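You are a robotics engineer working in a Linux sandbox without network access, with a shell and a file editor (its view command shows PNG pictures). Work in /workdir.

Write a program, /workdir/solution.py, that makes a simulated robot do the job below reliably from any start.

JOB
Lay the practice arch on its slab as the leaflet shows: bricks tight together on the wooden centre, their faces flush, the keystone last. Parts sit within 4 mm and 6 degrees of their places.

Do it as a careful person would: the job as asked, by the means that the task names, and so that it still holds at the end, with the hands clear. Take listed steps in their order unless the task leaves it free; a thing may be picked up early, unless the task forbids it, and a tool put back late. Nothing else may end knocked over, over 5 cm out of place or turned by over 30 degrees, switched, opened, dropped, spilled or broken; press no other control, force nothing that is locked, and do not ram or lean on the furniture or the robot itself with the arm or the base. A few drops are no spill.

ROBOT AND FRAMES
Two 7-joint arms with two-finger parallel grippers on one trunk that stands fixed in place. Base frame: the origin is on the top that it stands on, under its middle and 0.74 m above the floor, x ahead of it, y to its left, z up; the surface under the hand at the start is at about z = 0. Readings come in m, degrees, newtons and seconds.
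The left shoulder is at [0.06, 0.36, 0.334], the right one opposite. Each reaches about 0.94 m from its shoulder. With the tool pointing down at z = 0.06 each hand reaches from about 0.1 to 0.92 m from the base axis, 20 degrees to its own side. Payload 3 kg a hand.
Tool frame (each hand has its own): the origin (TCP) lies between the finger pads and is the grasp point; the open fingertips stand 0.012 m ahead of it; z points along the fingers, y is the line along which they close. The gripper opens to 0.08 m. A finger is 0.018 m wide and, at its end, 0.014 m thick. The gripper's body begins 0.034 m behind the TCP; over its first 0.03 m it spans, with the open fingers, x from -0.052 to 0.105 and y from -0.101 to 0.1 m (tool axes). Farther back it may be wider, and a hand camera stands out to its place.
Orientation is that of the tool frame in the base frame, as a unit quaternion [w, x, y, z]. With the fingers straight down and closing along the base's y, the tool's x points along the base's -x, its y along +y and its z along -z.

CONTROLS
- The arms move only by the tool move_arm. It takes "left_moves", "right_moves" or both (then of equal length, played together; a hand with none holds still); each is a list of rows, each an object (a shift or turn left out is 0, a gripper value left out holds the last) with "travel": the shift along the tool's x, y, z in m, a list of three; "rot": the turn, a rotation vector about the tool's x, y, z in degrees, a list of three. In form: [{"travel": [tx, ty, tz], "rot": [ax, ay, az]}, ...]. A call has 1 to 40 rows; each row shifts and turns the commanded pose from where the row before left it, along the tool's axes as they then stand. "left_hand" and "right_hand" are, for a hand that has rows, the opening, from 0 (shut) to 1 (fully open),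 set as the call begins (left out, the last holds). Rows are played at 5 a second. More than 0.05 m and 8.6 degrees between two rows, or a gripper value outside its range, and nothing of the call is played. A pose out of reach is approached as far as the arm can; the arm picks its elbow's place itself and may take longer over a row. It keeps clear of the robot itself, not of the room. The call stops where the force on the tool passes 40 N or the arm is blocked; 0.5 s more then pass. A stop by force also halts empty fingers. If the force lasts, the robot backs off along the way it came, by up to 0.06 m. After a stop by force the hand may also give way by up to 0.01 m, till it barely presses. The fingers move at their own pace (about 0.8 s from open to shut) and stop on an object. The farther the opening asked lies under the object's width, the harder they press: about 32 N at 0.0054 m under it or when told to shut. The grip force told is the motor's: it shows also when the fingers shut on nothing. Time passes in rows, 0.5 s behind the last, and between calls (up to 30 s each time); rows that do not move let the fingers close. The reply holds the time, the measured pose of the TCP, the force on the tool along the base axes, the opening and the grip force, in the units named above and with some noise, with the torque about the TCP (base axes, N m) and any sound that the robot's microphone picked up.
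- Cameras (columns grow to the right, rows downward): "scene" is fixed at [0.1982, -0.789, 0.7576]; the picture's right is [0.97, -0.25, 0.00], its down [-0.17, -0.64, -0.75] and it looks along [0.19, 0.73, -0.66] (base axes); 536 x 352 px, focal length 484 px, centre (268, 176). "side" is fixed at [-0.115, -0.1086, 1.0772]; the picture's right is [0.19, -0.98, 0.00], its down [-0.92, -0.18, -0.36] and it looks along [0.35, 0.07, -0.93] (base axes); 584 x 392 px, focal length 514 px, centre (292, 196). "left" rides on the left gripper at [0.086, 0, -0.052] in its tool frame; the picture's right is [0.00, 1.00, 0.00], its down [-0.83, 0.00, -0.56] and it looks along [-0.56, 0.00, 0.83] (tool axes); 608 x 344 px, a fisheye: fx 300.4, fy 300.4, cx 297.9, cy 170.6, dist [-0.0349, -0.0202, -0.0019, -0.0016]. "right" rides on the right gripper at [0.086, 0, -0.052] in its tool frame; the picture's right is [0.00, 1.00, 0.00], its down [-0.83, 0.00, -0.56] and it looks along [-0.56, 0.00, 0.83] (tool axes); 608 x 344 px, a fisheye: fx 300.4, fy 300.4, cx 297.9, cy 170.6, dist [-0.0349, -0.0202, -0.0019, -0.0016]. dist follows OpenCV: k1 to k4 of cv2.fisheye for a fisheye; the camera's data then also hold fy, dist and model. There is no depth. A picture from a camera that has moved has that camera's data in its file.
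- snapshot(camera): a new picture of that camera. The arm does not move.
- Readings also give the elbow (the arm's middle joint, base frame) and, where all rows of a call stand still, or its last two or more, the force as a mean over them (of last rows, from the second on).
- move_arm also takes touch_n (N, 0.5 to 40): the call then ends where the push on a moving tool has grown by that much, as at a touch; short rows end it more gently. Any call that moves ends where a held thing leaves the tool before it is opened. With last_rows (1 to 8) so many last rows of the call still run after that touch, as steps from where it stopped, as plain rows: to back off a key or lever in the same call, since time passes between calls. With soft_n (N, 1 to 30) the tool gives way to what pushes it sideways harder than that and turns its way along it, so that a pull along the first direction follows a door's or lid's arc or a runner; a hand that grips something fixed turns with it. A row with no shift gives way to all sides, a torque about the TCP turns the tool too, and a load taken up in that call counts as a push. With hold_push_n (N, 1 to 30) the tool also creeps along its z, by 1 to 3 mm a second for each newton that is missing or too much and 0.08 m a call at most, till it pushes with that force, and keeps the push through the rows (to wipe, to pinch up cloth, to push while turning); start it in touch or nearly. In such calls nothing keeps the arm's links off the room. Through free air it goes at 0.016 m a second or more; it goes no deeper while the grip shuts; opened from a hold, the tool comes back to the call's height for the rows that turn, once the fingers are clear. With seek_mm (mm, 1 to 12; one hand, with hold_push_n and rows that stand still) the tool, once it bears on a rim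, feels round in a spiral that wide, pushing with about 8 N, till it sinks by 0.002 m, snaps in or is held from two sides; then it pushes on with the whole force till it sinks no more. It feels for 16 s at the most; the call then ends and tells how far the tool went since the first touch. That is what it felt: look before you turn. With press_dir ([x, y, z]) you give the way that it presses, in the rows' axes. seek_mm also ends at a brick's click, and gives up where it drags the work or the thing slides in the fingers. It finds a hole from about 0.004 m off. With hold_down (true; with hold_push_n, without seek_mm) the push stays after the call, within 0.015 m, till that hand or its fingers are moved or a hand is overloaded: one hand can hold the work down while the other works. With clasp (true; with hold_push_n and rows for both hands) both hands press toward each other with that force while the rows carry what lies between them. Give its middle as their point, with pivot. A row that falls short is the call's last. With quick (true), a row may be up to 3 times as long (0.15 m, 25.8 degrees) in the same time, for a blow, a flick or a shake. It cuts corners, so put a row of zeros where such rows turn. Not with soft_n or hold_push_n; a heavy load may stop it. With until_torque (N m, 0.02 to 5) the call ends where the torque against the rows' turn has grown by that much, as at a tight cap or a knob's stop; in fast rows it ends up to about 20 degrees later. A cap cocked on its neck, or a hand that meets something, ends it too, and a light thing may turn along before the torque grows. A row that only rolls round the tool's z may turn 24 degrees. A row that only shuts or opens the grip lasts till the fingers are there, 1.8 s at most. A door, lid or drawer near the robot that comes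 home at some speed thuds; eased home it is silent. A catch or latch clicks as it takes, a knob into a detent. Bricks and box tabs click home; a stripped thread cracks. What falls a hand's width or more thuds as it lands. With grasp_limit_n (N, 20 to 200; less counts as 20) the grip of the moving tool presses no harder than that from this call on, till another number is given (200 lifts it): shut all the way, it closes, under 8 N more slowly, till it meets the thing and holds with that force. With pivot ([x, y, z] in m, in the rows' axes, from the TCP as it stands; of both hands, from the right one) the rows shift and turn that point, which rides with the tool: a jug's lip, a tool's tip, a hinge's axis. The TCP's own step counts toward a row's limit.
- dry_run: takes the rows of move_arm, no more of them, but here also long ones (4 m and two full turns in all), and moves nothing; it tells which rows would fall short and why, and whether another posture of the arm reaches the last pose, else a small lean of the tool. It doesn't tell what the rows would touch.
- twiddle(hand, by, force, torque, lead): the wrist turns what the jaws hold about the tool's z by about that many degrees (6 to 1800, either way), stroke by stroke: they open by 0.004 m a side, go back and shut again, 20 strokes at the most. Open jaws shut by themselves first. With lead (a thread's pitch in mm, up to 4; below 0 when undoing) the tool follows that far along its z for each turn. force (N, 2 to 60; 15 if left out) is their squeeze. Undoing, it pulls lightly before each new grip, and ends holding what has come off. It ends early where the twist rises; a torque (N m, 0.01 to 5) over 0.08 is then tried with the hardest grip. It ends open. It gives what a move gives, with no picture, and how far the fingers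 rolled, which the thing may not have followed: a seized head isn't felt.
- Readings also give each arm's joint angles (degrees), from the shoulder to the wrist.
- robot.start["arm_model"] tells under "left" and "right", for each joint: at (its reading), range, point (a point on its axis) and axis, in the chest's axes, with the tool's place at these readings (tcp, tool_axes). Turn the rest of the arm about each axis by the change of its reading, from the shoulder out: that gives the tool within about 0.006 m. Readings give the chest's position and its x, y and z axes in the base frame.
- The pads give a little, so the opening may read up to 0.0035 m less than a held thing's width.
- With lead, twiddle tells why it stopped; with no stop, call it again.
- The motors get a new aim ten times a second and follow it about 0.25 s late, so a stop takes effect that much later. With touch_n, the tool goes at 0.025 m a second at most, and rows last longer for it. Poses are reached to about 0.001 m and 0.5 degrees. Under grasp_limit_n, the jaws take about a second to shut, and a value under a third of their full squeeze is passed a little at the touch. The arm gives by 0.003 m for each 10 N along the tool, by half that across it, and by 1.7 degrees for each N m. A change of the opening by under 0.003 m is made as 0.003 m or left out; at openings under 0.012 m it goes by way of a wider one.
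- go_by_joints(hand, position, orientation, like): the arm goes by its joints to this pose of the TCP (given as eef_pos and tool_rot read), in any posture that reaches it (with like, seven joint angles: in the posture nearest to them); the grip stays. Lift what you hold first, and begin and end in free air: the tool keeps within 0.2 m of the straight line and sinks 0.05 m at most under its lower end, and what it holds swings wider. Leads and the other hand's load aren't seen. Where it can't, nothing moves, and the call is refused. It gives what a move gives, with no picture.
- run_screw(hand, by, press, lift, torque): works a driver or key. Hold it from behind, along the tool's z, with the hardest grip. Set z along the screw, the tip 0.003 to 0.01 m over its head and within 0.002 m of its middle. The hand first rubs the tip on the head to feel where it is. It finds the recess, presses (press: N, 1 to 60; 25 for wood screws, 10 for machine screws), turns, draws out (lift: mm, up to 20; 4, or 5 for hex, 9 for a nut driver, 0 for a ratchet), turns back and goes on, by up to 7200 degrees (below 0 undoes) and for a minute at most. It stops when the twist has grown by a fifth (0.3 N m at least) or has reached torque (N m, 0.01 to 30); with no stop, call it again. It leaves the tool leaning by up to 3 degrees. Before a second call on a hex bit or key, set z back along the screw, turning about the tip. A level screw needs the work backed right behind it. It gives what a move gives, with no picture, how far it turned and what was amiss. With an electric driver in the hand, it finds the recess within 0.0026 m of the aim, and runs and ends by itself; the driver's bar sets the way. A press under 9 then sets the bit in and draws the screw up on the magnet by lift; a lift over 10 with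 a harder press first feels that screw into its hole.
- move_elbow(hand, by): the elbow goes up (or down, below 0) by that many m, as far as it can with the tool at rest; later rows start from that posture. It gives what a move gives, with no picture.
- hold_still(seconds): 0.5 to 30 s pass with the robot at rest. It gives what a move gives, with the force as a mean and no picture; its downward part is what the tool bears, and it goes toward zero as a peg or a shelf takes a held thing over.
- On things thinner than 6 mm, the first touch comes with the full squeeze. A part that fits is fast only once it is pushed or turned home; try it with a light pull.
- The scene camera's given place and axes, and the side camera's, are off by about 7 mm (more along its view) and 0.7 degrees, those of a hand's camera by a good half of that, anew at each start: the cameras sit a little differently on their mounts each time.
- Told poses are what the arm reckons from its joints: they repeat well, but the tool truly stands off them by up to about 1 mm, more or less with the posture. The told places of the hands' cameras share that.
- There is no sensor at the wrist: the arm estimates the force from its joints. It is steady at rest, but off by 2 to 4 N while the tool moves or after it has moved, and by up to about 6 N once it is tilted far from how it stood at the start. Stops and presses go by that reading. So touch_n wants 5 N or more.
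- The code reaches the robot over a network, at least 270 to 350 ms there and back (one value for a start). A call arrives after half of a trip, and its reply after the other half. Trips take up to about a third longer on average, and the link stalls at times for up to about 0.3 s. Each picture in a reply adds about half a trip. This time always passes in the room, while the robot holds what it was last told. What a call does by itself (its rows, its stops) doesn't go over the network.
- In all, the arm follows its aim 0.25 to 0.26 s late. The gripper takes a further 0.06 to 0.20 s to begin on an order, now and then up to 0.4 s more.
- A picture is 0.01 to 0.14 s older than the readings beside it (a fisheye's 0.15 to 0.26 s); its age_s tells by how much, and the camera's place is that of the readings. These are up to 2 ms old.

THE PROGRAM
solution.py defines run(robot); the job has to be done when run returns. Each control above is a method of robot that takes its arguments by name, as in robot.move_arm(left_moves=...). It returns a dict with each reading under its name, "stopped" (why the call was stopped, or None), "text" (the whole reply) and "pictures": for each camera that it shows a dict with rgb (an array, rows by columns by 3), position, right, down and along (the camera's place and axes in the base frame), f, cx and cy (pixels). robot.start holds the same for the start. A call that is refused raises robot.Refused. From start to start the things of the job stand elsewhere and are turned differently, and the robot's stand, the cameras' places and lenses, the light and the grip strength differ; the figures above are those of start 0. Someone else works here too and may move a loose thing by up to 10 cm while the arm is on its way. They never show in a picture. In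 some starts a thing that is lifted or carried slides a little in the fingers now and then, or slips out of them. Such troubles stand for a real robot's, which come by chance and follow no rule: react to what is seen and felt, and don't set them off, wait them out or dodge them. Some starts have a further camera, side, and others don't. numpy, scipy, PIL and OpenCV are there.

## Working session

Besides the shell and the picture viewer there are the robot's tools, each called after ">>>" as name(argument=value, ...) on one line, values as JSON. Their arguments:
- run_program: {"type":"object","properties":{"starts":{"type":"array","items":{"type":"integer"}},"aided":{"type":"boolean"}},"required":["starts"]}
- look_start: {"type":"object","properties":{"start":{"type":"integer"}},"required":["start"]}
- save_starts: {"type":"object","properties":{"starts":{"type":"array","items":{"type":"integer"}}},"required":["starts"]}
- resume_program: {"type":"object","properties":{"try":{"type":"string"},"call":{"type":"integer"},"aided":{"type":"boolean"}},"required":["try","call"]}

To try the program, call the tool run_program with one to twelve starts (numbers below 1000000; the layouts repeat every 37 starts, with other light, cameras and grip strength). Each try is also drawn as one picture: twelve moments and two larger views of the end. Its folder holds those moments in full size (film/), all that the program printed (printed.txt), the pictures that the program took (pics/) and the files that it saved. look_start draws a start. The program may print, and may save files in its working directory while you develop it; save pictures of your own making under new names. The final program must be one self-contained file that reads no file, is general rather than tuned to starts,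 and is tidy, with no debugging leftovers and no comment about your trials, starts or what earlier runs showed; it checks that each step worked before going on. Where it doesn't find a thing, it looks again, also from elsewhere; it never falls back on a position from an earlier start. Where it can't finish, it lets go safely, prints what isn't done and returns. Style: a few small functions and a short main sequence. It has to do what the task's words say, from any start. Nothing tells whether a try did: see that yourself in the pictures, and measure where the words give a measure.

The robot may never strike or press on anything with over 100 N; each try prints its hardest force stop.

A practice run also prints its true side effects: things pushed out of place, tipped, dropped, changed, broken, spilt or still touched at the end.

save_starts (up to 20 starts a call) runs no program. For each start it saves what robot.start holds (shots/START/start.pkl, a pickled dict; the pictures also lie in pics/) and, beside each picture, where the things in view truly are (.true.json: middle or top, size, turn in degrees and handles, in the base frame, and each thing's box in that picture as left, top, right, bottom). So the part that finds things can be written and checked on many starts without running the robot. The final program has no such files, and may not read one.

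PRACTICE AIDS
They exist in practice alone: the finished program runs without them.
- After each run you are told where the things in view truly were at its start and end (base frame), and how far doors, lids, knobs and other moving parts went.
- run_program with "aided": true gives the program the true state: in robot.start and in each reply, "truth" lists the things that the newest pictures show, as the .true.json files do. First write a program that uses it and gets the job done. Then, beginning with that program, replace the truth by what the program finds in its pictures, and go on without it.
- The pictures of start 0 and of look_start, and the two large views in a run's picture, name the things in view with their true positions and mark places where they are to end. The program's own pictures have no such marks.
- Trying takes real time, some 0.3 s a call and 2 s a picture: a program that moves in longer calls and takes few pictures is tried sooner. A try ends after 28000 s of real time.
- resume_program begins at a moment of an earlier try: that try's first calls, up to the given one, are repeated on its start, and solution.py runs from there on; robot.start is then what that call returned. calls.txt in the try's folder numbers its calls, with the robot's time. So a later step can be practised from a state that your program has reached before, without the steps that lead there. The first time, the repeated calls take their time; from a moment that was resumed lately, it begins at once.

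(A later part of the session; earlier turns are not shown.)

```bash
cd /workdir && cat src/b_vision.py
```

```text
# ---------------------------------------------------------------- seeing

class View:
    """One picture of a hand camera. The mount is that camera's correction, shared by its views."""

    def __init__(self, picture, mount, width):
        self.lens, self.mount, self.carried = picture, mount, {}
        self.told = frame(*picture["position"])
        self.told[:3, :3] = Rotation.from_matrix(np.c_[picture["right"], picture["down"], picture["along"]]).as_matrix()
        self.image = cv2.GaussianBlur(picture["rgb"].astype(np.float32), (0, 0), 0.6)
        self.tool, self.fingers = self.told @ inv(CAMERA), finger_shape(round(width / MM))

    @property
    def pose(self):
        return nudged(self.told, self.mount)

    def project(self, points):
        """Pixels of the points, and which of them lie in the picture."""
        local = apply(inv(self.pose), points)
        angle = np.arctan2(norm(local[..., :2], axis=-1), local[..., 2])
        bent = angle * np.polyval([*self.lens["dist"][::-1], 1], np.minimum(angle, 1.2) ** 2)
        pixels = unit(local[..., :2]) * (self.lens["f"] * bent)[..., None] + (self.lens["cx"], self.lens["cy"])
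        inside = (angle < 0.98) & ((pixels > 4) & (pixels < np.array(self.image.shape[1::-1]) - 5)).all(-1)
        return pixels, inside

    def sample(self, pixels):
        return cv2.remap(self.image, pixels.astype(np.float32), None, cv2.INTER_CUBIC, borderMode=cv2.BORDER_REPLICATE)

    def beside(self, thing, scene):
        """The other things, with the hand's load as it was when the picture was taken."""
        return [self.carried.get(other, other) for other in scene if other is not thing]

    def open_to(self, points, things):
        """Which of the points neither the fingers nor the things hide."""
        eye, hidden = self.pose[:3, 3], np.zeros(len(points), bool)
        rays = unit(points - eye)
        for shape, pose in [(self.fingers, self.tool)] + [(t.shape, t.pose) for t in things]:
            near = norm(np.cross(apply(pose, shape.middle) - eye, rays), axis=1) < shape.radius
            if near.any():
                back = inv(pose)
                hidden[near] |= shape.hides(apply(back, points[near]), apply(back, eye))
        return ~hidden


Edges = namedtuple("Edges", "points slope offset weight worth crosswise")


def find_edges(view, thing, scene, reach):
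    """Looks within reach pixels of the thing's visible edges for edges in the picture."""
    shape, eye = thing.shape, view.pose[:3, 3]
    sight = unit(apply(inv(thing.pose), eye) - shape.points)
    low, high = np.sort([(shape.first * sight).sum(1), (shape.second * sight).sum(1)], axis=0)
    points = apply(thing.pose, shape.points)
    pixels, shown = view.project(points)
    smooth = shape.rounded & ~(shape.groove & (norm(points - eye, axis=1) < 0.2))
    shown &= np.where(smooth, low * high < 0, (high > 0.1) & ((low < 0) | (low > 0.1)))
    shown &= (points[:, 2] > 2 * MM) | (thing.kind != "slab")
    shown[shown] = view.open_to(points[shown], [thing, *view.beside(thing, scene)])
    if not shown.any():
        return Edges(np.zeros((0, 3)), np.zeros((0, 3)), *np.zeros((4, 0)))
    points, pixels = points[shown], pixels[shown]
    rates = (view.project(points[:, None] + np.eye(3) * 1e-5)[0] - pixels[:, None]) / 1e-5
    along = unit(np.einsum("nk,nki->ni", shape.along[shown] @ thing.pose[:3, :3].T, rates))
    across = along[:, ::-1] * (1, -1)
    steps = np.arange(-reach - 1, reach + 1.01, 0.25)
    line = pixels[:, None] + across[:, None] * steps[:, None]
    before, middle, after = (view.sample(line + k * along[:, None]) for k in (-1.2, 0, 1.2))
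    profile = (before + middle + after) / 3
    contrast = norm(profile[:, 4:] - profile[:, :-4], axis=2)
    lengthwise = norm(after - before, axis=2)[:, 3:-3] / 2.4
    left, here, right, steps = contrast[:, :-2], contrast[:, 1:-1], contrast[:, 2:], steps[3:-3]
    strength = (here - 2 * lengthwise) / (0.05 * profile[:, 3:-3].mean(2) + 4)
    strength = np.clip(strength, 0, 2) * ((here > left) & (here >= right))
    best = np.arange(len(points)), (strength * np.exp(-1.5 * (steps / reach) ** 2)).argmax(1)
    peak = 0.125 * (left - right)[best] / np.minimum((left - 2 * here + right)[best], -1e-6)
    worth = np.where(shape.rim[shown], 4, np.where(points[:, 2] < 2 * MM, 0.5, 1))
    return Edges(points, np.einsum("ni,nki->nk", across, rates), steps[best[1]] + np.clip(peak, -0.2, 0.2),
                 worth * np.minimum(strength[best], 1), worth, abs(shape.along[shown, 1]) > 0.7)


def pull(edges, pose):
    """How the edges move across themselves in the picture as the pose is nudged."""
    slope = edges.slope @ pose[:3, :3]
    return np.c_[slope, np.cross(apply(inv(pose), edges.points), slope)]


def leeway(axes, shifts, turns):
    """A way to let things move in a fit: by so many mm along and degrees about the given axes."""
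    def steps(thing):
        own = thing.pose[:3, :3].T @ axes[:3, :3]
        ways = block_diag(own * shifts * MM, own * np.radians(turns))
        ways[:3, 3:] = np.cross(thing.shape.middle, ways[3:, 3:], axisb=0, axisc=0)
        return ways
    return steps


ON_TABLE = leeway(np.eye(4), (20, 20, 0), (0, 0, 15))


def fit(things, views, scene=(), reaches=(8, 5, 3, 2, 1.5), ways=ON_TABLE, mounts=()):
    """Moves the things, and the cameras on the mounts given, till their edges meet those seen."""
    count, scene = len(things) + len(mounts), {*scene, *things}
    moves = [ways(thing) for thing in things] + [np.diag([0.005] * 3 + [0.007] * 3)] * len(mounts)
    total = np.zeros(6 * count)
    for reach in reaches:
        rows, found = [], []
        for view, (i, thing) in itertools.product(views, enumerate(things)):
            for part in [thing, *thing.riders]:
                edges = find_edges(view, part, scene, reach)
                row = np.zeros((len(edges.points), count, 6))
                row[:, i] = pull(edges, thing.pose) @ moves[i]
                for j, mount in enumerate(mounts, len(things)):
                    if mount is view.mount:
                        row[:, j] = -pull(edges, view.pose) @ moves[j]
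                rows.append(row.reshape(-1, 6 * count))
                found.append((edges.offset, edges.weight * (1 if part is thing else 0.3)))
        rows, (offsets, weights), step = np.vstack(rows), np.hstack(found), np.zeros(6 * count)
        for softness in (2, 1, 0.5, 0.25, 0.2, 0.2):
            weighted = rows.T * weights / (1 + ((offsets - rows @ step) / (softness * reach)) ** 2)
            step = np.linalg.solve(weighted @ rows + np.eye(6 * count) * reach, weighted @ offsets - total)
        total += step
        steps = [move @ part for move, part in zip(moves, step.reshape(-1, 6))]
        for thing, change in zip(things, steps):
            thing.move_to(nudged(thing.pose, change))
        for mount, change in zip(mounts, steps[len(things):]):
            mount += change


def agreement(thing, views, scene=(), blur=1.0):
    """The share of the thing's visible edges that the pictures bear out, and how much edge is visible.

    Edges that run one way can't make up for a lack of those that run the other way.
    """
    found, total = np.zeros(2), np.zeros(2)
    for view in views:
        edges = find_edges(view, thing, scene, 2 * blur)
        groups = np.array([edges.crosswise, 1 - edges.crosswise])
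        found += groups @ (edges.weight * np.exp(-0.5 * (edges.offset / blur) ** 2))
        total += groups @ edges.worth
    agreement.parts = found / (total + 3), total
    return min(found.sum() / (total.sum() + 10), 1.6 * min((found + 1) / (total + 3))), total.sum()


def measure(thing, views, scene, ways, starts=()):
    """Fits the thing anew, also from shifted starts; tells whether it is about where it was thought to be."""
    before, results = thing.pose, []
    for start in [np.eye(4), *starts]:
        thing.move_to(start @ before)
        fit([thing], views, scene, ways=ways)
        rating = agreement(thing, views, scene)[0] - 0.05 * bool(results)
        results.append((rating, thing.pose))
        if rating > 0.62:
            break
    rating, pose = max(results, key=lambda result: result[0])
    thing.move_to(pose)
    note("refit", thing, before, rating, len(results), views, scene)
    thing.move_to(pose if rating > 0.4 else before)
    return rating > 0.4


class EdgeMap:
    """Edges of several views laid over each other on level planes, where only true ones coincide."""

    def __init__(self, views, low, high, cell=3 * MM):
        self.views, self.cell, self.planes = views, cell, {}
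        self.grid = np.stack(np.meshgrid(*(np.arange(a, b, cell) for a, b in zip(low, high)), indexing="ij"), -1)

    def plane(self, level):
        """Edge directions at that height, with doubled angles so that opposite gradients add up."""
        if level not in self.planes:
            points = np.dstack([self.grid, np.full(self.grid.shape[:2], level * self.cell)])
            edges, cover = 0, 0.7
            for view in self.views:
                pixels, inside = view.project(points)
                inside[inside] = view.open_to(points[inside], view.carried.values())
                inside = cv2.erode(inside.astype(np.float32), np.ones((3, 3)))
                inside *= np.clip(0.45 / norm(points - view.pose[:3, 3], axis=2), 0, 1) ** 4
                image = np.log(np.maximum(view.sample(pixels), 0) + 12)
                image = 3 * image - 2 * image.mean(2, keepdims=True)
                rise = ((cv2.Sobel(image, -1, 0, 1) + 1j * cv2.Sobel(image, -1, 1, 0)) ** 2).sum(2)
                edges, cover = edges + inside * rise / (abs(rise) + 0.8), cover + inside
            self.planes[level] = (edges / cover).astype(np.complex64)
        return self.planes[level]

    def search(self, kind, rest):
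        """Poses for a thing of that kind that rests in that way, the likeliest first."""
        shape, size = SHAPES[kind], self.grid.shape[:2]
        points, along = apply(rest, shape.points), shape.along @ rest[:3, :3].T
        upper = np.flatnonzero(upper_edges(shape, rest) & ((abs(along[:, 2]) < 0.3) | (kind == "leaflet")))
        upper = upper[::max(1, len(upper) // 50)]
        levels = np.round(points[upper, 2] / self.cell).astype(int)
        pad = int(2 * shape.radius / self.cell)
        planes = {level: np.pad(self.plane(level), pad) for level in set(levels)}
        sweep = 180 if kind in TWO_WAY and abs(rest[2, 2]) > 0.99 else 360
        span = 30 if kind == "leaflet" else sweep / 2  # a leaflet faces the robot
        peaks = []
        for yaw in np.arange(-span, span, min(10, np.degrees(1.5 * self.cell / shape.radius))):
            turn = frame(yaw=yaw)
            shifts = np.round(apply(turn, points[upper])[:, :2] / self.cell).astype(int) + pad
            phases = -(unit(apply(turn, along[upper])[:, :2]) @ (1, -1j)).astype(np.complex64) ** 2
            score = sum(planes[level][i:i + size[0], j:j + size[1]] * phase
                        for level, (i, j), phase in zip(levels, shifts, phases)).real / len(upper)
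            tops = (score == maximum_filter(score, 7)) & (score > 0.12)
            peaks += [(s, *place, yaw) for s, place in zip(score[tops], self.grid[tops])]
        tried = np.zeros((0, 3))
        for _, x, y, yaw in sorted(peaks, reverse=True)[:1500]:
            turned = abs((tried[:, 2] - yaw + sweep / 2) % sweep - sweep / 2)
            if not ((norm(tried[:, :2] - (x, y), axis=1) < 4 * self.cell) & (turned < 25)).any():
                tried = np.vstack([tried, (x, y, yaw)])
                yield Thing(kind, frame(x, y, 0, yaw) @ rest)


def upper_edges(shape, pose):
    return (np.maximum(shape.first @ pose[2, :3], shape.second @ pose[2, :3]) > 0.45) & ~shape.rounded


def hue_error(thing, views, scene=()):
    """How far the thing's upper side is from showing the hue of its kind."""
    points = thing.shape.points[upper_edges(thing.shape, thing.pose)][::3]
    points = apply(thing.pose, 0.8 * points + 0.2 * points.mean(0))
    colours = []
    for view in views:
        pixels, shown = view.project(points)
        shown &= view.open_to(points, view.beside(thing, scene))
        colours.append(view.sample(pixels[None])[0][shown])
    colours = np.log(np.maximum(np.vstack(colours), 0) + 5)
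    return norm(np.median(-np.diff(colours), axis=0) - HUES[thing.kind]) if len(colours) > 5 else 1


def detect(wanted, edge_map, scene, tipped=False, least=0.45, reaches=(5, 3, 2, 1.5), blur=0.8):
    """Finds as many as it can of the wanted kinds (a list, with repeats) beside the known scene."""
    views, rated, found, wanted = edge_map.views, [], [], list(wanted)
    for kind in dict.fromkeys(wanted):
        for rest in RESTS[kind][:None if tipped else 1]:
            fresh = (t for t in edge_map.search(kind, rest)
                     if clearance(t.shape, t.pose, scene) > -6 * MM and hue_error(t, views, scene) < 0.25)
            for thing in itertools.islice(fresh, 8 + 3 * wanted.count(kind)):
                fit([thing], views, scene, reaches)
                rated.append((agreement(thing, views, scene, blur)[0] - 0.5 * hue_error(thing, views, scene), thing))
    for rating, thing in sorted(rated, key=lambda entry: -entry[0]):
        free = clearance(thing.shape, thing.pose, [*scene, *found]) > -3 * MM
        if rating > least and thing.kind in wanted and free and all(norm(t.middle - thing.middle) > 0.02 for t in found):
            wanted.remove(thing.kind)
            found.append(thing)
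    detect.rated = rated
    return found
```

```bash
cd /workdir && cat src/c_arm.py src/d_plan.py
```

```text
# ---------------------------------------------------------------- moving

class Trouble(Exception):
    """A step did not go as meant; the spot is where to look for what has changed."""

    def __init__(self, what, spot):
        super().__init__(what)
        self.spot = np.array([*spot[:2], 0.03])


class Arm:
    def __init__(self, robot, name):
        self.robot, self.name, self.side = robot, name, 1 if name == "left" else -1
        self.shoulder = np.array([0.06, 0.36 * self.side, 0.334])
        self.mount, self.load, self.grasp, self.parked = np.zeros(6), None, None, False
        self.read(robot.start)

    def read(self, reply):
        self.pose = frame(*reply[f"{self.name}_eef_pos"])
        self.pose[:3, :3] = Rotation.from_quat(np.roll(reply[f"{self.name}_tool_rot"], -1)).as_matrix()
        self.width, self.stopped = reply[f"{self.name}_width"], reply.get("stopped")
        if self.load:
            self.load.pose = self.pose @ inv(self.grasp)

    def rows(self, path, stride, turn):
        rows, here = [], self.pose
        for goal in path:
            distance, angle = apart(here, goal)
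            count = int(max(distance / stride, angle / turn)) + 1
            shift, spin = (goal - here)[:3, 3] / count, step_to(here, goal)[3:] / count
            for _ in range(count):
                step = np.r_[shift @ here[:3, :3], spin]
                rows.append({"travel": step[:3].tolist(), "rot": np.degrees(spin).tolist()})
                here = nudged(here, step)
        return rows

    def move(self, *path, stride=0.045, **options):
        """Follows the poses; tells whether it came to the end without being stopped."""
        rows, self.parked = self.rows(path, stride, 8), False
        for first in range(0, len(rows), 40):
            self.read(self.robot.move_arm(**{f"{self.name}_moves": rows[first:first + 40]}, **options))
            if self.load and (self.width < 0.02 or "left the" in (self.stopped or "")):
                raise Trouble(f"the {self.load.kind} has slipped from the fingers", self.pose[:3, 3])
            if self.stopped:
                return False
        return apart(self.pose, path[-1])[0] < 0.01

    def feel(self, goal, force=8):
        """Goes slowly to the goal, unless it touches something."""
        return self.move(goal, stride=5 * MM, touch_n=force)

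    def grip(self, width):
        still = [{"travel": [0, 0, 0]}] * 3
        self.read(self.robot.move_arm(**{f"{self.name}_moves": still, f"{self.name}_hand": min(1, width / 0.08)}))

    def reaches(self, path):
        return "every row is in reach" in self.robot.dry_run(**{f"{self.name}_moves": self.rows(path, 1, 90)})["text"]

    def look(self):
        self.read(self.robot.hold_still(seconds=0.5))
        view = View(self.robot.snapshot(camera=self.name)["pictures"][self.name], self.mount, self.width)
        self.pose = view.tool
        if self.load:
            self.load.pose = self.pose @ inv(self.grasp)
            view.carried[self.load] = Thing(self.load.kind, self.load.pose)
        return view

    def polar(self, pose):
        """The pose as radius, bearing and height about the shoulder, the wrist's roll, and the tool's lean."""
        x, y, z = pose[:3, 3] - self.shoulder
        turn = pose[:3, :3] * (-1, 1, -1)
        bearing, yaw = np.arctan2(y, x), np.arctan2(turn[1, 0] - turn[0, 1], turn[0, 0] + turn[1, 1])
        roll = (np.degrees(self.side * (yaw - bearing)) + 225) % 360 - 225
        lean = complex(-turn[1, 2], turn[0, 2]) * np.exp(-1j * yaw) / np.sinc(np.arccos(min(turn[2, 2], 1)) / np.pi)
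        return np.array([np.hypot(x, y), bearing, z, roll, lean.real, lean.imag])

    def cartesian(self, radius, bearing, z, roll, *lean):
        place = self.shoulder + (radius * np.cos(bearing), radius * np.sin(bearing), z)
        return nudged(frame(*place, yaw=self.side * roll + np.degrees(bearing)), [0, 0, 0, *lean, 0]) @ DOWN

    def sweep(self, start, end):
        """Poses from start to end that lead round the shoulder and keep the wrist off its stops."""
        first, last = self.polar(start), self.polar(end)
        count = int(max(abs(last - first) / (0.15, 0.35, 0.15, 40, 0.5, 0.5))) + 1
        return [self.cartesian(*coordinates) for coordinates in np.linspace(first, last, count + 1)]

    def strain(self, pose):
        """A rough cost of reaching the pose: 0 where the arm is at ease, over 10 out of reach."""
        wrist = apply(pose, np.array([0, 0, -0.21])) - self.shoulder
        _, _, _, roll, *lean = self.polar(pose)
        near, far = (0.36 - norm(wrist[:2])) / 0.035, (norm(wrist) - 0.66) / 0.05
        return sum(max(0, excess) ** 2 for excess in (near, far, (abs(roll + 45) - 115) / 14, norm(lean) / 0.6))

    def park(self, scene):
        """Goes out of the other arm's way, and into a posture from which the table is easy to reach."""
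        if not self.parked:
            pose = self.cartesian(0.46, self.side * 1.0, 0.05, -45, 0, 0)
            self.travel(pose, scene)
            quaternion = np.roll(Rotation.from_matrix(pose[:3, :3]).as_quat(), 1)
            with contextlib.suppress(self.robot.Refused):
                self.read(self.robot.go_by_joints(hand=self.name, position=pose[:3, 3].tolist(),
                                                  orientation=quaternion.tolist(), like=[-57, -15, 0, 130, 0, 65, -45]))
            self.parked = True

    def travel(self, end, scene, **options):
        """Takes the hand and its load over everything to the end pose."""
        for leg in route(self, self.pose, end, scene, self.load, self.grasp):
            distance, angle = apart(self.pose, leg[-1])
            if distance > 2 * MM or angle > 1:
                if not self.move(*leg, stride=0.035 if self.load else 0.045, **options):
                    raise Trouble(f"the {self.name} arm was held up on its way", self.pose[:3, 3])


def raised(pose, height):
    return frame(z=max(0, height - pose[2, 3])) @ pose


def headroom(pose, scene, load=None, grasp=None):
    """How near the hand at that pose, with its load, comes to other things."""
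    bodies = [(HAND, pose), (finger_shape(70), pose)] + ([(load.shape, pose @ inv(grasp))] if load else [])
    return min(clearance(*body, [t for t in scene if t is not load]) for body in bodies)


def route(arm, start, end, scene, load=None, grasp=None):
    """Three legs (up, across, down) at the lowest height at which hand and load pass over everything."""
    scene = [t for t in scene if t.kind not in ("wall", "pillar")]
    for height in np.arange(0.12, 0.37, 0.04):
        across = arm.sweep(raised(start, height), raised(end, height))
        poses = (nudged(a, step_to(a, b) * share) for a, b in zip(across, across[1:]) for share in (0.25, 0.5, 0.75, 1))
        if all(headroom(pose, scene, load, grasp) > 0.02 for pose in poses):
            break
    return [across[:1], across[1:], [end]]


# ---------------------------------------------------------------- planning

Plan = namedtuple("Plan", "cost arm part grasp goal place")  # without a place, the goal is a pose on the table
GRIP_POINTS = {  # x and z of where the pads go for laying, in mm, the best first
    "centre": [(0, 50), (0, 59)], "pier": [(-10, 26), (0, 30), (-22, 30)], "skewback": [(10, 26), (10, 33), (22, 33)],
    "brick": [(0, 40), (0, 49)], "keystone": [(0, 54), (0, 64)],
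}
PAD_ROOM = {  # x and z, in mm, at which the pads bear fully whichever way they close
    "centre": [(-20, 0, 20), (12, 33, 52, 60, 65)], "pier": [(-28, -14, 0, 14, 28), (8, 17, 27)], "skewback": [(10, 20, 30), (8, 19, 31)],
    "brick": [(-8, 0, 8), (14, 28, 40, 48)], "keystone": [(-8, 0, 8), (16, 36, 54, 64)],
}
LIFT = {"centre": 0.04, "pier": 0.076, "skewback": 0.045, "brick": 0.062, "keystone": 0.062}  # frees it from its place
STAND_OFF = frame(z=-0.10)


@functools.cache
def laying_grasps(kind):
    """Tool poses in a part's frame that hold it from its top by its two flat faces, each with a cost."""
    return [(2 * min(rank, 1) + (pitch / 30) ** 2, frame(x * MM, 0, z * MM, pitch=pitch) @ frame(yaw=yaw) @ DOWN)
            for rank, (x, z) in enumerate(GRIP_POINTS[kind]) for pitch in range(-32, 33, 8) for yaw in (0, 180)]


def shifting_grasps(part, rest):
    """Grasps by either pair of opposite faces that come from above both now and when the part has that rest."""
    xs, zs = PAD_ROOM[part.kind]
    choices = [(0, np.eye(4), itertools.product(xs, [0], zs))]
    if part.kind in ("brick", "keystone"):
        choices.append((1, frame(yaw=90), itertools.product([0], (-14, 0, 14), zs)))
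    else:
        choices.append((1, frame(roll=90), itertools.product(xs, (-14, 0, 14), zs[1:2])))
    for cost, faces, points in choices:
        points = np.array(list(points)) * MM
        for pitch, lean, yaw in itertools.product(range(0, 360, 8), (0, 8, -8, 15, -15), (0, 180)):
            turn = faces @ frame(roll=lean) @ frame(pitch=pitch) @ frame(yaw=yaw) @ DOWN
            if max((pose @ turn)[2, 2] for pose in (part.pose, rest)) < (-0.8 if lean else -0.5):
                for point in points:
                    sway = norm((point - part.shape.middle) @ part.pose[:2, :3].T)
                    shallow = max(0, part.shape.distance(point[None]) + 0.008)
                    yield cost + 0.5 * abs(lean) + (sway / 0.02) ** 2 + (shallow / 0.004) ** 2, frame(*point) @ turn


def opening(kind, grasp):
    """How far the fingers open, in mm, to pass the part."""
    span = apply(inv(grasp), SHAPES[kind].points)
    return min(80, round(2 * abs(span[span[:, 2] < 0.014, 1]).max(initial=0) / MM + 8))


def lifted(kind, pose, place):
    """The pose of a part that has been drawn out of its place, or lifted off the table."""
    return pose @ frame(z=LIFT[kind]) if place else frame(z=0.05) @ pose


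def crowding(part, pose, grasp, place, scene):
    """A cost for how narrowly the hand passes things as it takes or leaves the part at that pose."""
    tool, others, fingers = pose @ grasp, [t for t in scene if t is not part], finger_shape(opening(part.kind, grasp))
    poses = [tool, tool @ frame(z=-0.03), tool @ frame(z=-0.06), tool @ STAND_OFF, lifted(part.kind, pose, place) @ grasp]
    body = min(apply(tool, HAND.corners)[:, 2].min(), clearance(HAND, tool, [Thing(part.kind, pose)]))
    tips = apply(tool, fingers.corners)[:, 2].min()
    for passed in poses:
        if body < 2 * MM or tips < 0:
            break
        body, tips = min(body, clearance(HAND, passed, others)), min(tips, clearance(fingers, passed, others))
    if body < 2 * MM or tips < 0:
        return np.inf
    return max(0, 3 - body / 0.005) ** 2 + max(0, 2 - tips / 0.002) ** 2


def ranked(plans, scene, limit):
    """Those of the plans that stay under the limit with the room for the hand counted in, the cheapest first."""
    heap = [(plan.cost, number, int(plan.arm.load is plan.part), plan) for number, plan in enumerate(plans) if plan.cost < limit]
    heapq.heapify(heap)
    while heap:
        cost, number, checked, plan = heapq.heappop(heap)
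        if checked == 2:
            yield plan._replace(cost=cost)
            continue
        pose, place = [(plan.part.pose, plan.part.place), (plan.goal, plan.place)][checked]
        cost += crowding(plan.part, pose, plan.grasp, place, scene)
        if cost < limit:
            heapq.heappush(heap, (cost, number, checked + 1, plan))


def holds(arms, part, grasps):
    """Ways to take the part as cost, arm and grasp; just one if it is held already."""
    held = [(0, arm, arm.grasp) for arm in arms if arm.load is part]
    return held or [(cost + arm.strain(part.pose @ grasp), arm, grasp) for cost, grasp in grasps for arm in arms]


def layings(site, parts, places):
    """Plans that take one of the parts straight to one of the places."""
    for part, place in itertools.product(parts, places):
        goal = site.slab.pose @ PLACES[place]
        for cost, arm, grasp in holds(site.arms, part, laying_grasps(part.kind)):
            yield Plan(cost + arm.strain(goal @ grasp), arm, part, grasp, goal, place)


def free_spots(site, part):
    """The roomiest points among the things on the table."""
    grid = np.stack(np.meshgrid(*(np.arange(a, b, 0.01) for a, b in zip(*TABLE)), indexing="ij"), -1)
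    taken = np.vstack([apply(t.pose, t.shape.probes)[:, :2] for t in site.scene if t is not part])
    room = KDTree(taken).query(grid)[0] * (grid @ site.area[:, :2].T + site.area[:, 2] < 0).all(-1)
    for arm in site.arms:
        room *= (grid[..., 0] > 0.12) & (norm(grid - arm.shoulder[:2], axis=-1) > 0.22)
    tops = (room == maximum_filter(room, 7)) & (room > part.shape.radius + 0.005)
    return [frame(*spot) for spot in grid[tops][np.argsort(-room[tops])[:10]]]


def shiftings(site, part, limit):
    """Plans that set the part down on a free spot, nearer to upright if it isn't."""
    rests = RESTS[part.kind]
    now = np.argmax([rest[2, :3] @ part.pose[2, :3] for rest in rests])
    spots = [spot @ frame(yaw=yaw) for spot in free_spots(site, part) for yaw in range(0, 360, 45)]
    spots = [spot for spot in spots if clearance(part.shape, spot, [t for t in site.scene if t is not part]) > 0.01]
    for rest in rests[:max(now, 1)]:
        nowhere = frame(x=-9) @ rest
        takes = (Plan(cost, arm, part, grasp, nowhere, None) for cost, arm, grasp in holds(site.arms, part, shifting_grasps(part, rest)))
        for take in itertools.islice(ranked(takes, site.scene, limit), 0, 16, 2):
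            cost = take.arm.strain(part.pose @ take.grasp)
            plans = [take._replace(cost=cost + take.arm.strain(spot @ rest @ take.grasp) + norm(spot[:3, 3] - part.middle),
                                   goal=spot @ rest) for spot in spots]
            yield from itertools.islice(ranked(plans, site.scene, limit), 6)


def helps(site, shifting, parts, places, limit):
    """Whether one of the parts could be laid after that shifting."""
    part, before = shifting.part, shifting.part.pose
    if part in parts and before[2, 2] < 0.9:
        return True
    part.pose = shifting.goal
    found = any(ranked(layings(site, [part] if part in parts else near(part, before, parts), places), site.scene, limit))
    part.pose = before
    return found


def near(part, pose, things):
    return [t for t in things if t is not part and norm(t.middle - apply(pose, part.shape.middle)) < 0.2]


def plans_for(site, parts, places):
    """Roomy ways to get on before narrow ones: lay a part, else shift it, else shift a part that is in the way."""
    held = [arm.load for arm in site.arms if arm.load]
    if held:
        yield from ranked(layings(site, set(held) & set(parts), places), site.scene, 40)
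        yield from shiftings(site, held[0], 40)
        return
    loose = [t for t in site.scene if t.kind in LIFT and not t.place and t not in parts]
    for limit in (12, 40):
        yield from ranked(layings(site, parts, places), site.scene, limit)
        for part in dict.fromkeys([*parts, *(t for part in parts for t in near(part, part.pose, loose))]):
            if not part.place:
                yield from (plan for plan in shiftings(site, part, limit) if helps(site, plan, parts, places, limit))


def lookout(site, plan):
    """A pose beside the slab and across it, from which both its ends show past the load."""
    arm, options = plan.arm, []
    roll = arm.polar(plan.goal @ plan.grasp)[3]
    for yaw, aside, height in itertools.product((90, -90, 60, -60, 120, -120), (0.12, 0.06, 0), (0.17, 0.21, 0.25, 0.29)):
        pose = site.slab.pose @ frame(yaw=yaw) @ frame(-aside, 0, height) @ DOWN
        cost = arm.strain(pose) + abs(abs(yaw) - 90) / 30 + 15 * (height - aside) + abs(arm.polar(pose)[3] - roll) / 100
        options.append((cost, pose))
    options.sort(key=lambda option: option[0])
    return next((pose for _, pose in options if headroom(pose, site.scene, plan.part, plan.grasp) > 0.025), options[-1][1])


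def whole_path(site, plan):
    (_, arm, part, grasp, goal, place), scene = plan, site.scene
    path, over = [arm.pose], lifted(part.kind, goal, place) @ grasp
    if not arm.load:
        pick = part.pose @ grasp
        path += [*sum(route(arm, arm.pose, pick @ STAND_OFF, scene), []), pick, lifted(part.kind, part.pose, part.place) @ grasp]
    for stop in [lookout(site, plan), over] if place else [over]:
        path += sum(route(arm, path[-1], stop, scene, part, grasp), [])
    return [*path, goal @ grasp, goal @ grasp @ STAND_OFF]


def choose(site, parts, places):
    """The first plan that its arm can follow, or None."""
    failed = []
    for plan in plans_for(site, parts, places):
        poses = plan.part.pose @ plan.grasp, plan.goal @ plan.grasp
        alike = (all(np.less(apart(a, b), (0.03, 12)).all() for a, b in zip(poses, others)) for arm, others in failed if arm is plan.arm)
        if not any(alike):
            if plan.arm.reaches(whole_path(site, plan)):
                return plan
            failed.append((plan.arm, poses))
    return None
```

```bash
cd /workdir && cat src/e_job.py src/zz_debug.txt; cat dev.py t9.py; cat lg.sh build.sh
```

```text
# ---------------------------------------------------------------- keeping track of things

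SURVEY = [  # eye, target and yaw for the left hand; the right hand's are their mirror images
    ((0.42, 0.55, 0.45), (0.45, 0.58, 0), 0), ((0.42, 0.55, 0.40), (0.22, 0.62, 0), -130),
    ((0.40, 0.33, 0.45), (0.38, 0.25, 0), -90), ((0.42, 0.12, 0.40), (0.20, 0.10, 0), -170),
    ((0.42, 0.08, 0.45), (0.47, 0.08, 0), -15),
]
TABLE = (-0.1, -1.0), (0.8, 0.8)
ROUGHLY_LEVEL = leeway(np.eye(4), (5, 5, 0.7), (0.1, 0.1, 2))


class Site:
    """The arms, and what is known of the things on the table."""

    def __init__(self, robot):
        self.arms = [Arm(robot, "left"), Arm(robot, "right")]
        self.scene, self.slab, self.area = [], None, None
        self.surveys, self.inspected = 0, 0

    def missing(self):
        return list((Counter(kind for kind, _ in PLACES) - Counter(t.kind for t in self.scene)).elements())

    def forget(self, part):
        self.scene.remove(part)
        if part.place:
            self.slab.riders.remove(part)

    def next_step(self):
        """The parts for the first of the leaflet's steps that is not done, and the places open to them."""
        laid = {part.place: part for part in self.slab.riders}
        for places in STEPS:
            for place in places:
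                if place in laid and laid[place].askew and laid[place].lays < 3:
                    return [laid[place]], [place]
            if free := [place for place in places if place not in laid]:
                return [t for t in self.scene if t.kind == places[0][0] and not t.place], free
        return [], []


def looking(eye, target, yaw):
    """The tool pose at which its camera looks from the eye at the target."""
    along = unit(np.subtract(target, eye))
    down = unit(np.cross(along, frame(yaw=yaw)[:3, 1]))
    camera = frame(*eye)
    camera[:3, :3] = np.c_[np.cross(down, along), down, along]
    return camera @ inv(CAMERA)


def survey(site):
    """Looks over the whole table, from other places each time; the first time it calibrates the hand cameras."""
    views, mounts = [], [arm.mount for arm in site.arms]
    shift = apply(frame(yaw=137 * site.surveys), np.array([0.04 * bool(site.surveys), 0, 0]))
    site.surveys += 1
    for arm in site.arms:
        arm.move(raised(arm.pose, 0.38))
    for arm in site.arms:
        arm.park(site.scene)
    for arm in site.arms:
        mirror = np.array([1, arm.side, 1])
        for eye, target, yaw in SURVEY:
            arm.travel(looking(eye * mirror + shift, target * mirror, yaw * arm.side), site.scene)
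            views.append(arm.look())
        arm.park(site.scene)
    if site.slab:
        return take_stock(site, views, *TABLE)
    scene = detect(["slab"], EdgeMap(views, *TABLE, cell=5 * MM), [], least=0.3, reaches=(8, 5, 4), blur=2.5)
    if scene:
        fit(scene, views, reaches=(10, 8, 5, 3, 2, 1.5), mounts=mounts)
        leaflets = detect(["leaflet"] * 2, EdgeMap(views, (0.3, -1), (0.9, 1), cell=8 * MM), scene, least=0.5,
                          reaches=(20, 12, 8, 5, 3, 2), blur=1.2)
        fixed = [Thing("stand", leaflet.pose) for leaflet in leaflets]
        scene += detect(site.missing(), EdgeMap(views, *TABLE), scene + fixed)
        fit(scene, views, fixed, reaches=(2, 1.5, 1.5), mounts=mounts)
        site.area = ConvexHull(np.vstack([apply(t.pose, t.shape.corners)[:, :2] for t in scene])).equations
        fixed += [Thing("wall", frame(t.pose[0, 3])) for t in leaflets[:1]]
        site.slab, site.scene = scene[0], scene + fixed + [Thing("pillar", frame(*arm.shoulder[:2])) for arm in site.arms]


def look_around(site, spot):
    """Looks at the spot from three sides, with the arm that is loaded or else nearer, and takes stock."""
    arm = min(site.arms, key=lambda arm: norm(spot - arm.shoulder) - 9 * bool(arm.load))
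    site.arms[arm is site.arms[0]].park(site.scene)
    views = []
    for bearing in (60, 180, 300):
        eyes = [apply(frame(*spot, yaw=bearing + swing), np.array([0.13, 0, height])) for swing in (0, 35, -35) for height in (0.3, 0.4)]
        poses = sorted((looking(eye, spot, yaw) for eye in eyes for yaw in range(0, 360, 30)),
                       key=lambda pose: arm.strain(pose) + 10 * pose[2, 3])
        for pose in itertools.islice((p for p in poses if headroom(p, site.scene, arm.load, arm.grasp) > 0.029), 6):
            if arm.reaches(sum(route(arm, arm.pose, pose, site.scene, arm.load, arm.grasp), [])):
                arm.travel(pose, site.scene)
                views.append(arm.look())
                break
    if not arm.load:
        arm.park(site.scene)
    if views:
        take_stock(site, views, spot[:2] - 0.25, spot[:2] + 0.25)


def gone(thing, views, scene, ways=ROUGHLY_LEVEL):
    """Measures a thing anew if the views show enough of it; tells whether they show that it is not there."""
    return agreement(thing, views, scene)[1] > 40 * len(views) ** 0.5 and not measure(thing, views, scene, ways)


def take_stock(site, views, low, high):
    """Forgets what the views show to be gone, and searches that part of the table for what is missing."""
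    scene, slab = site.scene, site.slab
    def within(thing):
        return (low < thing.middle[:2]).all() and (thing.middle[:2] < high).all()
    for part in [t for t in scene if t.kind in LIFT and not t.place and within(t) and all(t is not a.load for a in site.arms)]:
        if gone(part, views, scene):
            site.forget(part)
    if within(slab):
        if gone(slab, views, scene):
            others = [t for t in scene if t is not slab and not t.place]
            for found in detect(["slab"], EdgeMap(views, low, high, cell=5 * MM), others, least=0.3, reaches=(8, 5, 3, 2)):
                slab.move_to(found.pose @ frame(yaw=180 * (apart(found.pose, slab.pose)[1] > 90)))
        if measure(slab, views, scene, ROUGHLY_LEVEL):
            for part in list(slab.riders):
                check_laid(site, part, views)
    found = detect(site.missing(), EdgeMap(views, low, high), scene, tipped=True)
    note("found", [(t.kind, t.middle.round(3), t.pose[2, :3].round(1)) for t in found], "missing before", site.missing())
    scene += found


def check_laid(site, part, views):
    """Measures how a part sits in its place."""
    if gone(part, views, site.scene, leeway(part.pose, (2, 2, 1), (2, 3, 2))):
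        site.forget(part)
    else:
        distance, angle = part.off(site.slab.pose @ PLACES[part.place])
        part.askew = distance > 3 * MM or angle > 4
        note("released", part, site.slab.pose @ PLACES[part.place])


# ---------------------------------------------------------------- handling parts

def check_load(arm, view, scene):
    """Measures how the part lies in the fingers, where it may have slid."""
    slides = [view.tool @ frame(x, 0, z, pitch=pitch) @ inv(view.tool)
              for x, z, pitch in [(0, 0.007, 0), (0.007, 0, 0), (-0.007, 0, 0), (0, 0, 12), (0, 0, -12), (0, 0.014, 0), (0, -0.007, 0)]]
    if agreement(arm.load, [view], scene)[1] > 30:
        if not measure(arm.load, [view], scene, leeway(view.tool, (3, 1, 3), (3, 4, 1)), slides):
            raise Trouble(f"the {arm.load.kind} is not seen in the fingers", view.tool[:3, 3])
        arm.grasp = inv(arm.load.pose) @ view.tool


def pick(site, plan):
    _, arm, part, grasp = plan[:4]
    scene, views = site.scene, []
    arm.travel(part.pose @ grasp @ STAND_OFF, scene, **{f"{arm.name}_hand": opening(part.kind, grasp) / 80})
    for stand_off in (frame(z=-0.04), frame()):
        views.append(arm.look())
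        if not measure(part, views, scene, ROUGHLY_LEVEL):
            raise Trouble(f"the {part.kind} is no longer where it was", part.middle)
        if not arm.feel(part.pose @ grasp @ stand_off):
            raise Trouble(f"the hand touched something on its way to the {part.kind}", part.middle)
    arm.grip(0)
    if arm.width < 0.02:
        raise Trouble(f"the fingers missed the {part.kind}", part.middle)
    arm.load, arm.grasp, above = part, grasp, lifted(part.kind, part.pose, part.place) @ grasp
    if part.place:
        part.place = None
        site.slab.riders.remove(part)
    if not arm.move(above, stride=0.02):
        raise Trouble(f"the {part.kind} did not come up", part.middle)
    check_load(arm, arm.look(), scene)


def let_go(arm):
    arm.grip((opening(arm.load.kind, arm.grasp) + 2) * MM)
    arm.load = None
    arm.move(arm.pose @ STAND_OFF, stride=0.025)


def set_down(site, plan):
    arm, part = plan.arm, plan.part
    arm.travel(lifted(part.kind, plan.goal, None) @ arm.grasp, site.scene)
    check_load(arm, arm.look(), site.scene)
    arm.feel(plan.goal @ arm.grasp)
    if part.off(plan.goal)[0] > 4 * MM:
        raise Trouble(f"the {part.kind} touched something over the table", part.middle)
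    let_go(arm)
    part.pose = plan.goal
    if gone(part, [arm.look()], site.scene):
        raise Trouble(f"the {part.kind} did not stay where it was put", part.middle)


def lay(site, plan):
    arm, part, slab, place = plan.arm, plan.part, site.slab, PLACES[plan.place]
    lift, views = LIFT[part.kind], []
    arm.travel(lookout(site, plan), site.scene)
    for height in (lift, lift - 0.008 if part.kind in ("pier", "skewback") else 0.012, -0.5 * MM):
        views.append(arm.look())
        check_load(arm, views[-1], site.scene)
        if not measure(slab, views, site.scene, ROUGHLY_LEVEL):
            raise Trouble("the slab is no longer where it was", slab.middle)
        note("aim", part, slab.pose @ place)
        goal = slab.pose @ place @ frame(z=height) @ arm.grasp
        arm.travel(goal, site.scene) if height == lift else arm.feel(goal, 10)
    if part.kind == "keystone":
        arm.feel(goal, 20)
    note("seated", part, slab.pose @ place)
    if part.off(slab.pose @ place)[0] > 3 * MM:
        arm.move(lifted(part.kind, part.pose, plan.place) @ arm.grasp, stride=0.02)
        raise Trouble(f"the {part.kind} did not go home", slab.middle)
    let_go(arm)
    part.place, part.lays = plan.place, part.lays + 1
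    slab.riders.append(part)
    views = [arm.look()]
    measure(slab, views, site.scene, ROUGHLY_LEVEL)
    check_laid(site, part, views)
    if part.askew or part not in site.scene:
        raise Trouble(f"the {part.kind} does not sit right", slab.middle)


def recover(site, spot):
    """Frees empty hands, and finds out how things stand round the spot."""
    for arm in site.arms:
        if arm.load and arm.width < 0.02:
            site.forget(arm.load)
            arm.load = None
        if not arm.load and not arm.parked:
            arm.grip(max(arm.width + 0.002, 0.056))
            arm.move(arm.pose @ frame(z=-0.05), stride=0.02)
    if site.slab:
        look_around(site, spot)


def advance(site):
    """Does the next thing that is to be done; tells whether there was one."""
    parts, places = site.next_step() if site.slab else ([], [None])
    if len(places) == 0 or places == STEPS[-1]:
        if site.inspected != len(site.slab.riders):
            site.inspected = len(site.slab.riders)
            look_around(site, site.slab.middle)
            return True
    if not places:
        return False
    plan = choose(site, parts, places) if parts else None
    note("plan", plan)
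    if not plan:
        if site.surveys > 3:
            return False
        survey(site)
        return True
    if not plan.arm.load:
        pick(site, plan)
    (lay if plan.place else set_down)(site, plan)
    plan.arm.park(site.scene)
    return True


def run(robot):
    site, spot = Site(robot), None
    for _ in range(40):
        try:
            if spot is not None:
                recover(site, spot)
                spot = None
            if not advance(site):
                break
        except Trouble as trouble:
            print(trouble)
            note("TROUBLE", trouble)
            spot = trouble.spot
    for arm in site.arms:
        arm.park(site.scene)
    laid = [part.place for part in site.slab.riders if not part.askew] if site.slab else []
    undone = [f"{kind} {number:+d}" for kind, number in PLACES if (kind, number) not in laid]
    print("Not laid: " + ", ".join(undone) if undone else "The arch is laid.")


# ================= development harness =================
import pickle, traceback, time as _time
_LOG = open("log.txt", "w")
_VIEWS = []
_STATE = {"t": 0, "truth": None, "n": 0}
_NAME = {'arch slab': 'slab', 'arch centre': 'centre', 'pier brick': 'pier', 'skewback': 'skewback', 'arch brick': 'brick', 'keystone': 'keystone'}


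def _v(step):
    return "(%.1f %.1f %.1f | %.1f %.1f %.1f)" % (*(step[:3] * 1000), *np.degrees(step[3:]))


def _say(*a):
    print("%6.1f c%d v%d" % (_STATE["t"], _STATE["n"], len(_VIEWS) - 1), *a, file=_LOG, flush=True)


def _mid(thing, pose):
    m = frame(*thing.shape.middle)
    return step_to(pose @ m, thing.pose @ m)


_print, _TROUBLES = print, []


def print(*a, **k):
    if "file" in k or str(a[0]).startswith(("CRASH", "Not laid", "The arch")):
        _print(*a, **k)


def note(what, *a):
    if what == "TROUBLE":
        _TROUBLES.append(str(a[0]))
        if len(_TROUBLES) > 3 and len(set(_TROUBLES[-4:])) == 1 or len(_TROUBLES) > 11:
            _say(what, *a)
            raise RuntimeError("dev abort: " + str(a[0]))
    if what == "refit":
        agreement(a[0], a[4], a[5])
        _say("refit", a[0].kind, _v(_mid(a[0], a[1])), "rating %.2f" % a[2], "n%d" % a[3], agreement.parts[0].round(2), agreement.parts[1].round(), "z %.1f" % (a[0].pose[2, 3] * 1000))
        _VIEWS[-1].setdefault("fits", []).append((a[0].kind, a[1], a[0].pose, [(r.kind, r.pose) for r in a[0].riders]))
    elif what == "plan":
        p = a[0]
        if p is None:
            _say("PLAN none")
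        else:
            _say("PLAN", p.arm.name, p.part.kind, p.part.pose[:3, 3].round(3), "->", p.goal[:3, 3].round(3), p.place,
                 "cost %.1f" % p.cost, "grasp", (p.grasp[:3, 3] * 1000).round(), "lean/pitch", np.degrees(np.arcsin(np.clip(p.grasp[1::-1, 2], -1, 1))).round(), "x", p.grasp[:3, 0].round(1))
    elif what in ("aim", "seated", "released", "final"):
        _say(what.upper(), a[0].kind, _v(_mid(a[0], a[1])))
    else:
        _say(what, *a)


class _Proxy:
    def __init__(self, robot):
        self._r, self.start, self.Refused = robot, robot.start, robot.Refused
        self._known = []
        self._watch(robot.start)

    def _watch(self, r):
        T = r.get("truth")
        if T is None:
            return
        T = T["things"] if isinstance(T, dict) else T
        for t in T:
            if t["name"] in _NAME or t["name"] == "leaflet":
                c = np.array(t["centre"])
                same = [k for k in self._known if k["name"] == t["name"] and norm(np.array(k["centre"]) - c) < 0.004]
                if not same:
                    self._known.append(t)
                    if _STATE["n"] > 45 and len(_VIEWS) > 10:
                        _say("   truth", t["name"], t["centre"], t["yaw"], t["tilt"])

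    def __getattr__(self, name):
        def call(**k):
            r = getattr(self._r, name)(**k)
            _STATE["n"] += 1
            _STATE["t"] = r.get("time") or _STATE["t"]
            if name == "snapshot":
                _VIEWS.append({"hand": k["camera"], "pic": r["pictures"][k["camera"]], "truth": r.get("truth"), "reading": _STATE["last"]})
                self._watch(r)
            elif name == "dry_run":
                if "every row is in reach" not in r["text"]:
                    _say("   dry:", r["text"][:260])
            else:
                _STATE["last"] = {a: b for a, b in r.items() if a not in ("pictures", "truth")}
                h = "left" if "left_moves" in k or k.get("hand") == "left" else "right"
                extra = [x for x in r["text"].split("\n") if "sound" in x or "hear" in x or "thud" in x]
                if r.get("stopped") or extra:
                    _say("   STOP", h, r.get("stopped"), r[h + "_wrist_force"], "w", r[h + "_width"], extra)
                elif name == "move_arm" and ("touch_n" in k or k.get(h + "_hand") == 0):
                    _say("   mv", h, "F", r[h + "_wrist_force"], "w", r[h + "_width"], r[h + "_grasp_force"], "q", np.round(r[h + "_joint angles"]).astype(int), "elbow z", r[h + "_elbow"][2])
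            return r
        return call


_run, _Arm, _ARMS = run, Arm, []


class Arm(_Arm):
    def __init__(self, *a):
        super().__init__(*a)
        _ARMS.append(self)


def run(robot):
    t0 = _time.time()
    proxy = _Proxy(robot)
    try:
        _run(proxy)
    except Exception as e:
        _say("CRASH", traceback.format_exc())
        print("CRASH", repr(e)[:200])
    _print(len(_TROUBLES), "troubles:", "; ".join(dict.fromkeys(_TROUBLES))[:400])
    _say("real", round(_time.time() - t0), "cpu", round(_time.process_time()))
    for v in _VIEWS:
        v["pic"] = {k: (cv2.imencode(".png", x)[1] if k == "rgb" else x) for k, x in v["pic"].items()}
    pickle.dump({"views": _VIEWS, "mounts": {a.name: a.mount for a in _ARMS}}, open("log.pkl", "wb"))
import os, glob, pickle, time, numpy as np, json, re
src=''.join(open(f).read() for f in sorted(glob.glob('/workdir/src/[a-z]_*.py')))
src+='\ndef note(*a): pass\n'
if not os.path.exists('/workdir/built.py') or open('/workdir/built.py').read()!=src: open('/workdir/built.py','w').write(src)
from built import *
from truthlib import truth
np.set_printoptions(precision=2,suppress=True,linewidth=180)
NAME={'arch slab':'slab','arch centre':'centre','pier brick':'pier','skewback':'skewback','arch brick':'brick','keystone':'keystone','leaflet':'leaflet'}
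def true_things(T):
    return [Thing(NAME[t['name']],frame(*t['centre'][:2],0,t['yaw']+(90 if t['name']=='leaflet' else 0))) for t in T if t['name'] in NAME]
def survey_views(s):
    L=pickle.load(open(f'/workdir/runs/007_start{s}/log.pkl','rb')); M={'left':np.zeros(6),'right':np.zeros(6)}
    return [View(l['pic'],M[l['hand']],.08) for l in L],M,L
def draw(view,things,reach=2,z=3,scene=None):
    im=cv2.resize(view.lens['rgb'][...,::-1],None,fx=z,fy=z,interpolation=cv2.INTER_CUBIC)
    for t in things:
        e=find_edges(view,t,things if scene is None else scene,reach)
        for u,o,w in zip(view.project(e.points)[0],e.offset,e.weight):
            cv2.circle(im,tuple(np.round((u+.5)*z-.5).astype(int)),1,(255,0,0) if w<.2 else (0,255,0) if abs(o)<.6 else (0,0,255),-1)
    return im
def yaw_of(T): return np.degrees(np.arctan2(T[1,0],T[0,0]))
def load_run(d):
    L=pickle.load(open(f'/workdir/runs/{d}/log.pkl','rb')); out=[]
    for v in L['views']:
        p=dict(v['pic']); p['rgb']=cv2.imdecode(p['rgb'],1)
        w=View(p,L['mounts'][v['hand']].copy(),v['reading'][v['hand']+'_width']); w.log=v; out.append(w)
    return out
def fitted(view,which=2):
    T={}
    for f in view.log.get('fits',[]):
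        T[f[0]]=Thing(f[0],f[which])
        for i,(k,p) in enumerate(f[3]): T[(k,i)]=Thing(k,p)
    return list(T.values())
def show(d,ns,z=2,name='v/a.png',reach=2):
    V=load_run(d); ims=[draw(V[n],fitted(V[n]),reach=reach,z=z) for n in ns]
    cv2.imwrite('/workdir/'+name,np.vstack(ims))
from dev import *
import sys
class FakeRobot:
    def __init__(s,n): s.start=pickle.load(open(f'shots/{n}/start.pkl','rb'))
def make_site(s):
    T=true_things(truth(s)); site=Site(FakeRobot(s)); mov=[t for t in T if t.kind!='leaflet']; L=[t for t in T if t.kind=='leaflet']
    site.slab=mov[0]; site.area=ConvexHull(np.vstack([apply(t.pose,t.shape.corners)[:,:2] for t in mov])).equations
    site.scene=mov+[Thing('stand',t.pose) for t in L]+[Thing('wall',frame(L[0].pose[0,3]))]+[Thing('pillar',frame(*a.shoulder[:2])) for a in site.arms]
    return site
def play(site):
    out=[]
    for _ in range(25):
        parts,places=site.next_step()
        if not places: break
        kind=places[0][0]
        if not parts:
            out.append('('+kind+' unseen)'); t=Thing(kind,site.slab.pose@PLACES[places[0]]); t.place=places[0]; site.scene.append(t); site.slab.riders.append(t); continue
        p=next(plans_for(site,parts,places),None)
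        if p is None:
            out.append(f'**{kind}{parts[0].pose[:2,3]}**'); p=Plan(0,None,parts[0],None,site.slab.pose@PLACES[places[0]],places[0])
        else:
            lean=np.degrees(np.arcsin(abs((p.part.pose@p.grasp)[2,1])))
            out.append(f'{p.part.kind[0]}{p.arm.name[0].upper()}{p.cost:.0f}' if p.place else f'[{p.part.kind}{p.arm.name[0].upper()}{p.cost:.0f} L{lean:.0f} {"y" if abs(p.grasp[1,1])>.7 else "X"} {p.part.pose[:2,3]}>{p.goal[:2,3]}]')
        p.part.pose,p.part.place=p.goal,p.place
        if p.place: site.slab.riders.append(p.part)
    return out
if __name__=='__main__':
  for s in (map(int,sys.argv[1:]) if len(sys.argv)>1 else range(37)):
    t0=time.time(); out=play(make_site(s)); print(s,round(time.time()-t0),' '.join(o for o in out if len(o)>4 or int(o[2:])>7),flush=True)
# brief log: lg.sh RUN [from] [to] [width]
python - "$@" <<'P'
import sys,re
a=sys.argv; out=[]; dry=0
for l in open(f'/workdir/runs/{a[1]}/log.txt'):
    l=re.sub(' +',' ',l.strip()); m=re.match(r'([\d.]+) (c\d+) (v-?\d+) (.*)',l)
    if not m: out.append(l); continue
    t,c,v,r=m.groups()
    if r.startswith('dry:'):
        dry+=1; last=re.search(r'\((row.*?);',r); continue
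    if r.startswith(('RELEASED','SEATED')):
        n=[float(x) for x in re.findall(r'-?\d+\.\d',r)]
        if sum(x*x for x in n[:3])**.5<2.2 and sum(x*x for x in n[3:])**.5<3: continue
    elif r.startswith('refit'):
        n=[float(x) for x in re.findall(r'-?\d+\.\d+',r)]
        if n[6]>0.45 and sum(x*x for x in n[:3])**.5<3 and sum(x*x for x in n[3:6])**.5<4: continue
    elif r.startswith('STOP'):
        if 'changed by as much' in r: continue
        r=re.sub(r'stopped in row \d+ \(\w+ hand\): |; the commanded pose.*?(?=\[)','',r)
    elif r.startswith('PLAN'):
        if t=='0.0': continue
        r=re.sub(r"grasp | x \[.*|lean/pitch |cost |[(',)]|(?<=\[) | (?=\])|\.(?=[ \]])",'',r); r=re.sub(r'(?<=[ \[-])0\.','.',r)
        if dry: r+=f' ({dry} dry: {last and last.group(1)})'
        dry=0
    elif r.startswith('found'): r=r.replace('array','').replace("'",'')
    elif not r.startswith(('TROUBLE','CRASH','real','NOTE')): continue
    out.append(f'{c} {v} {r}')
w=int(a[4]) if len(a)>4 else 170
print('\n'.join(o[:w] for o in out[int(a[2]) if len(a)>2 else 0:int(a[3]) if len(a)>3 else 999]))
P
cd /workdir; cat src/[a-y]_*.py src/zz_debug.txt > solution.py; python -c "import ast;ast.parse(open('solution.py').read())" && wc -l solution.py
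```

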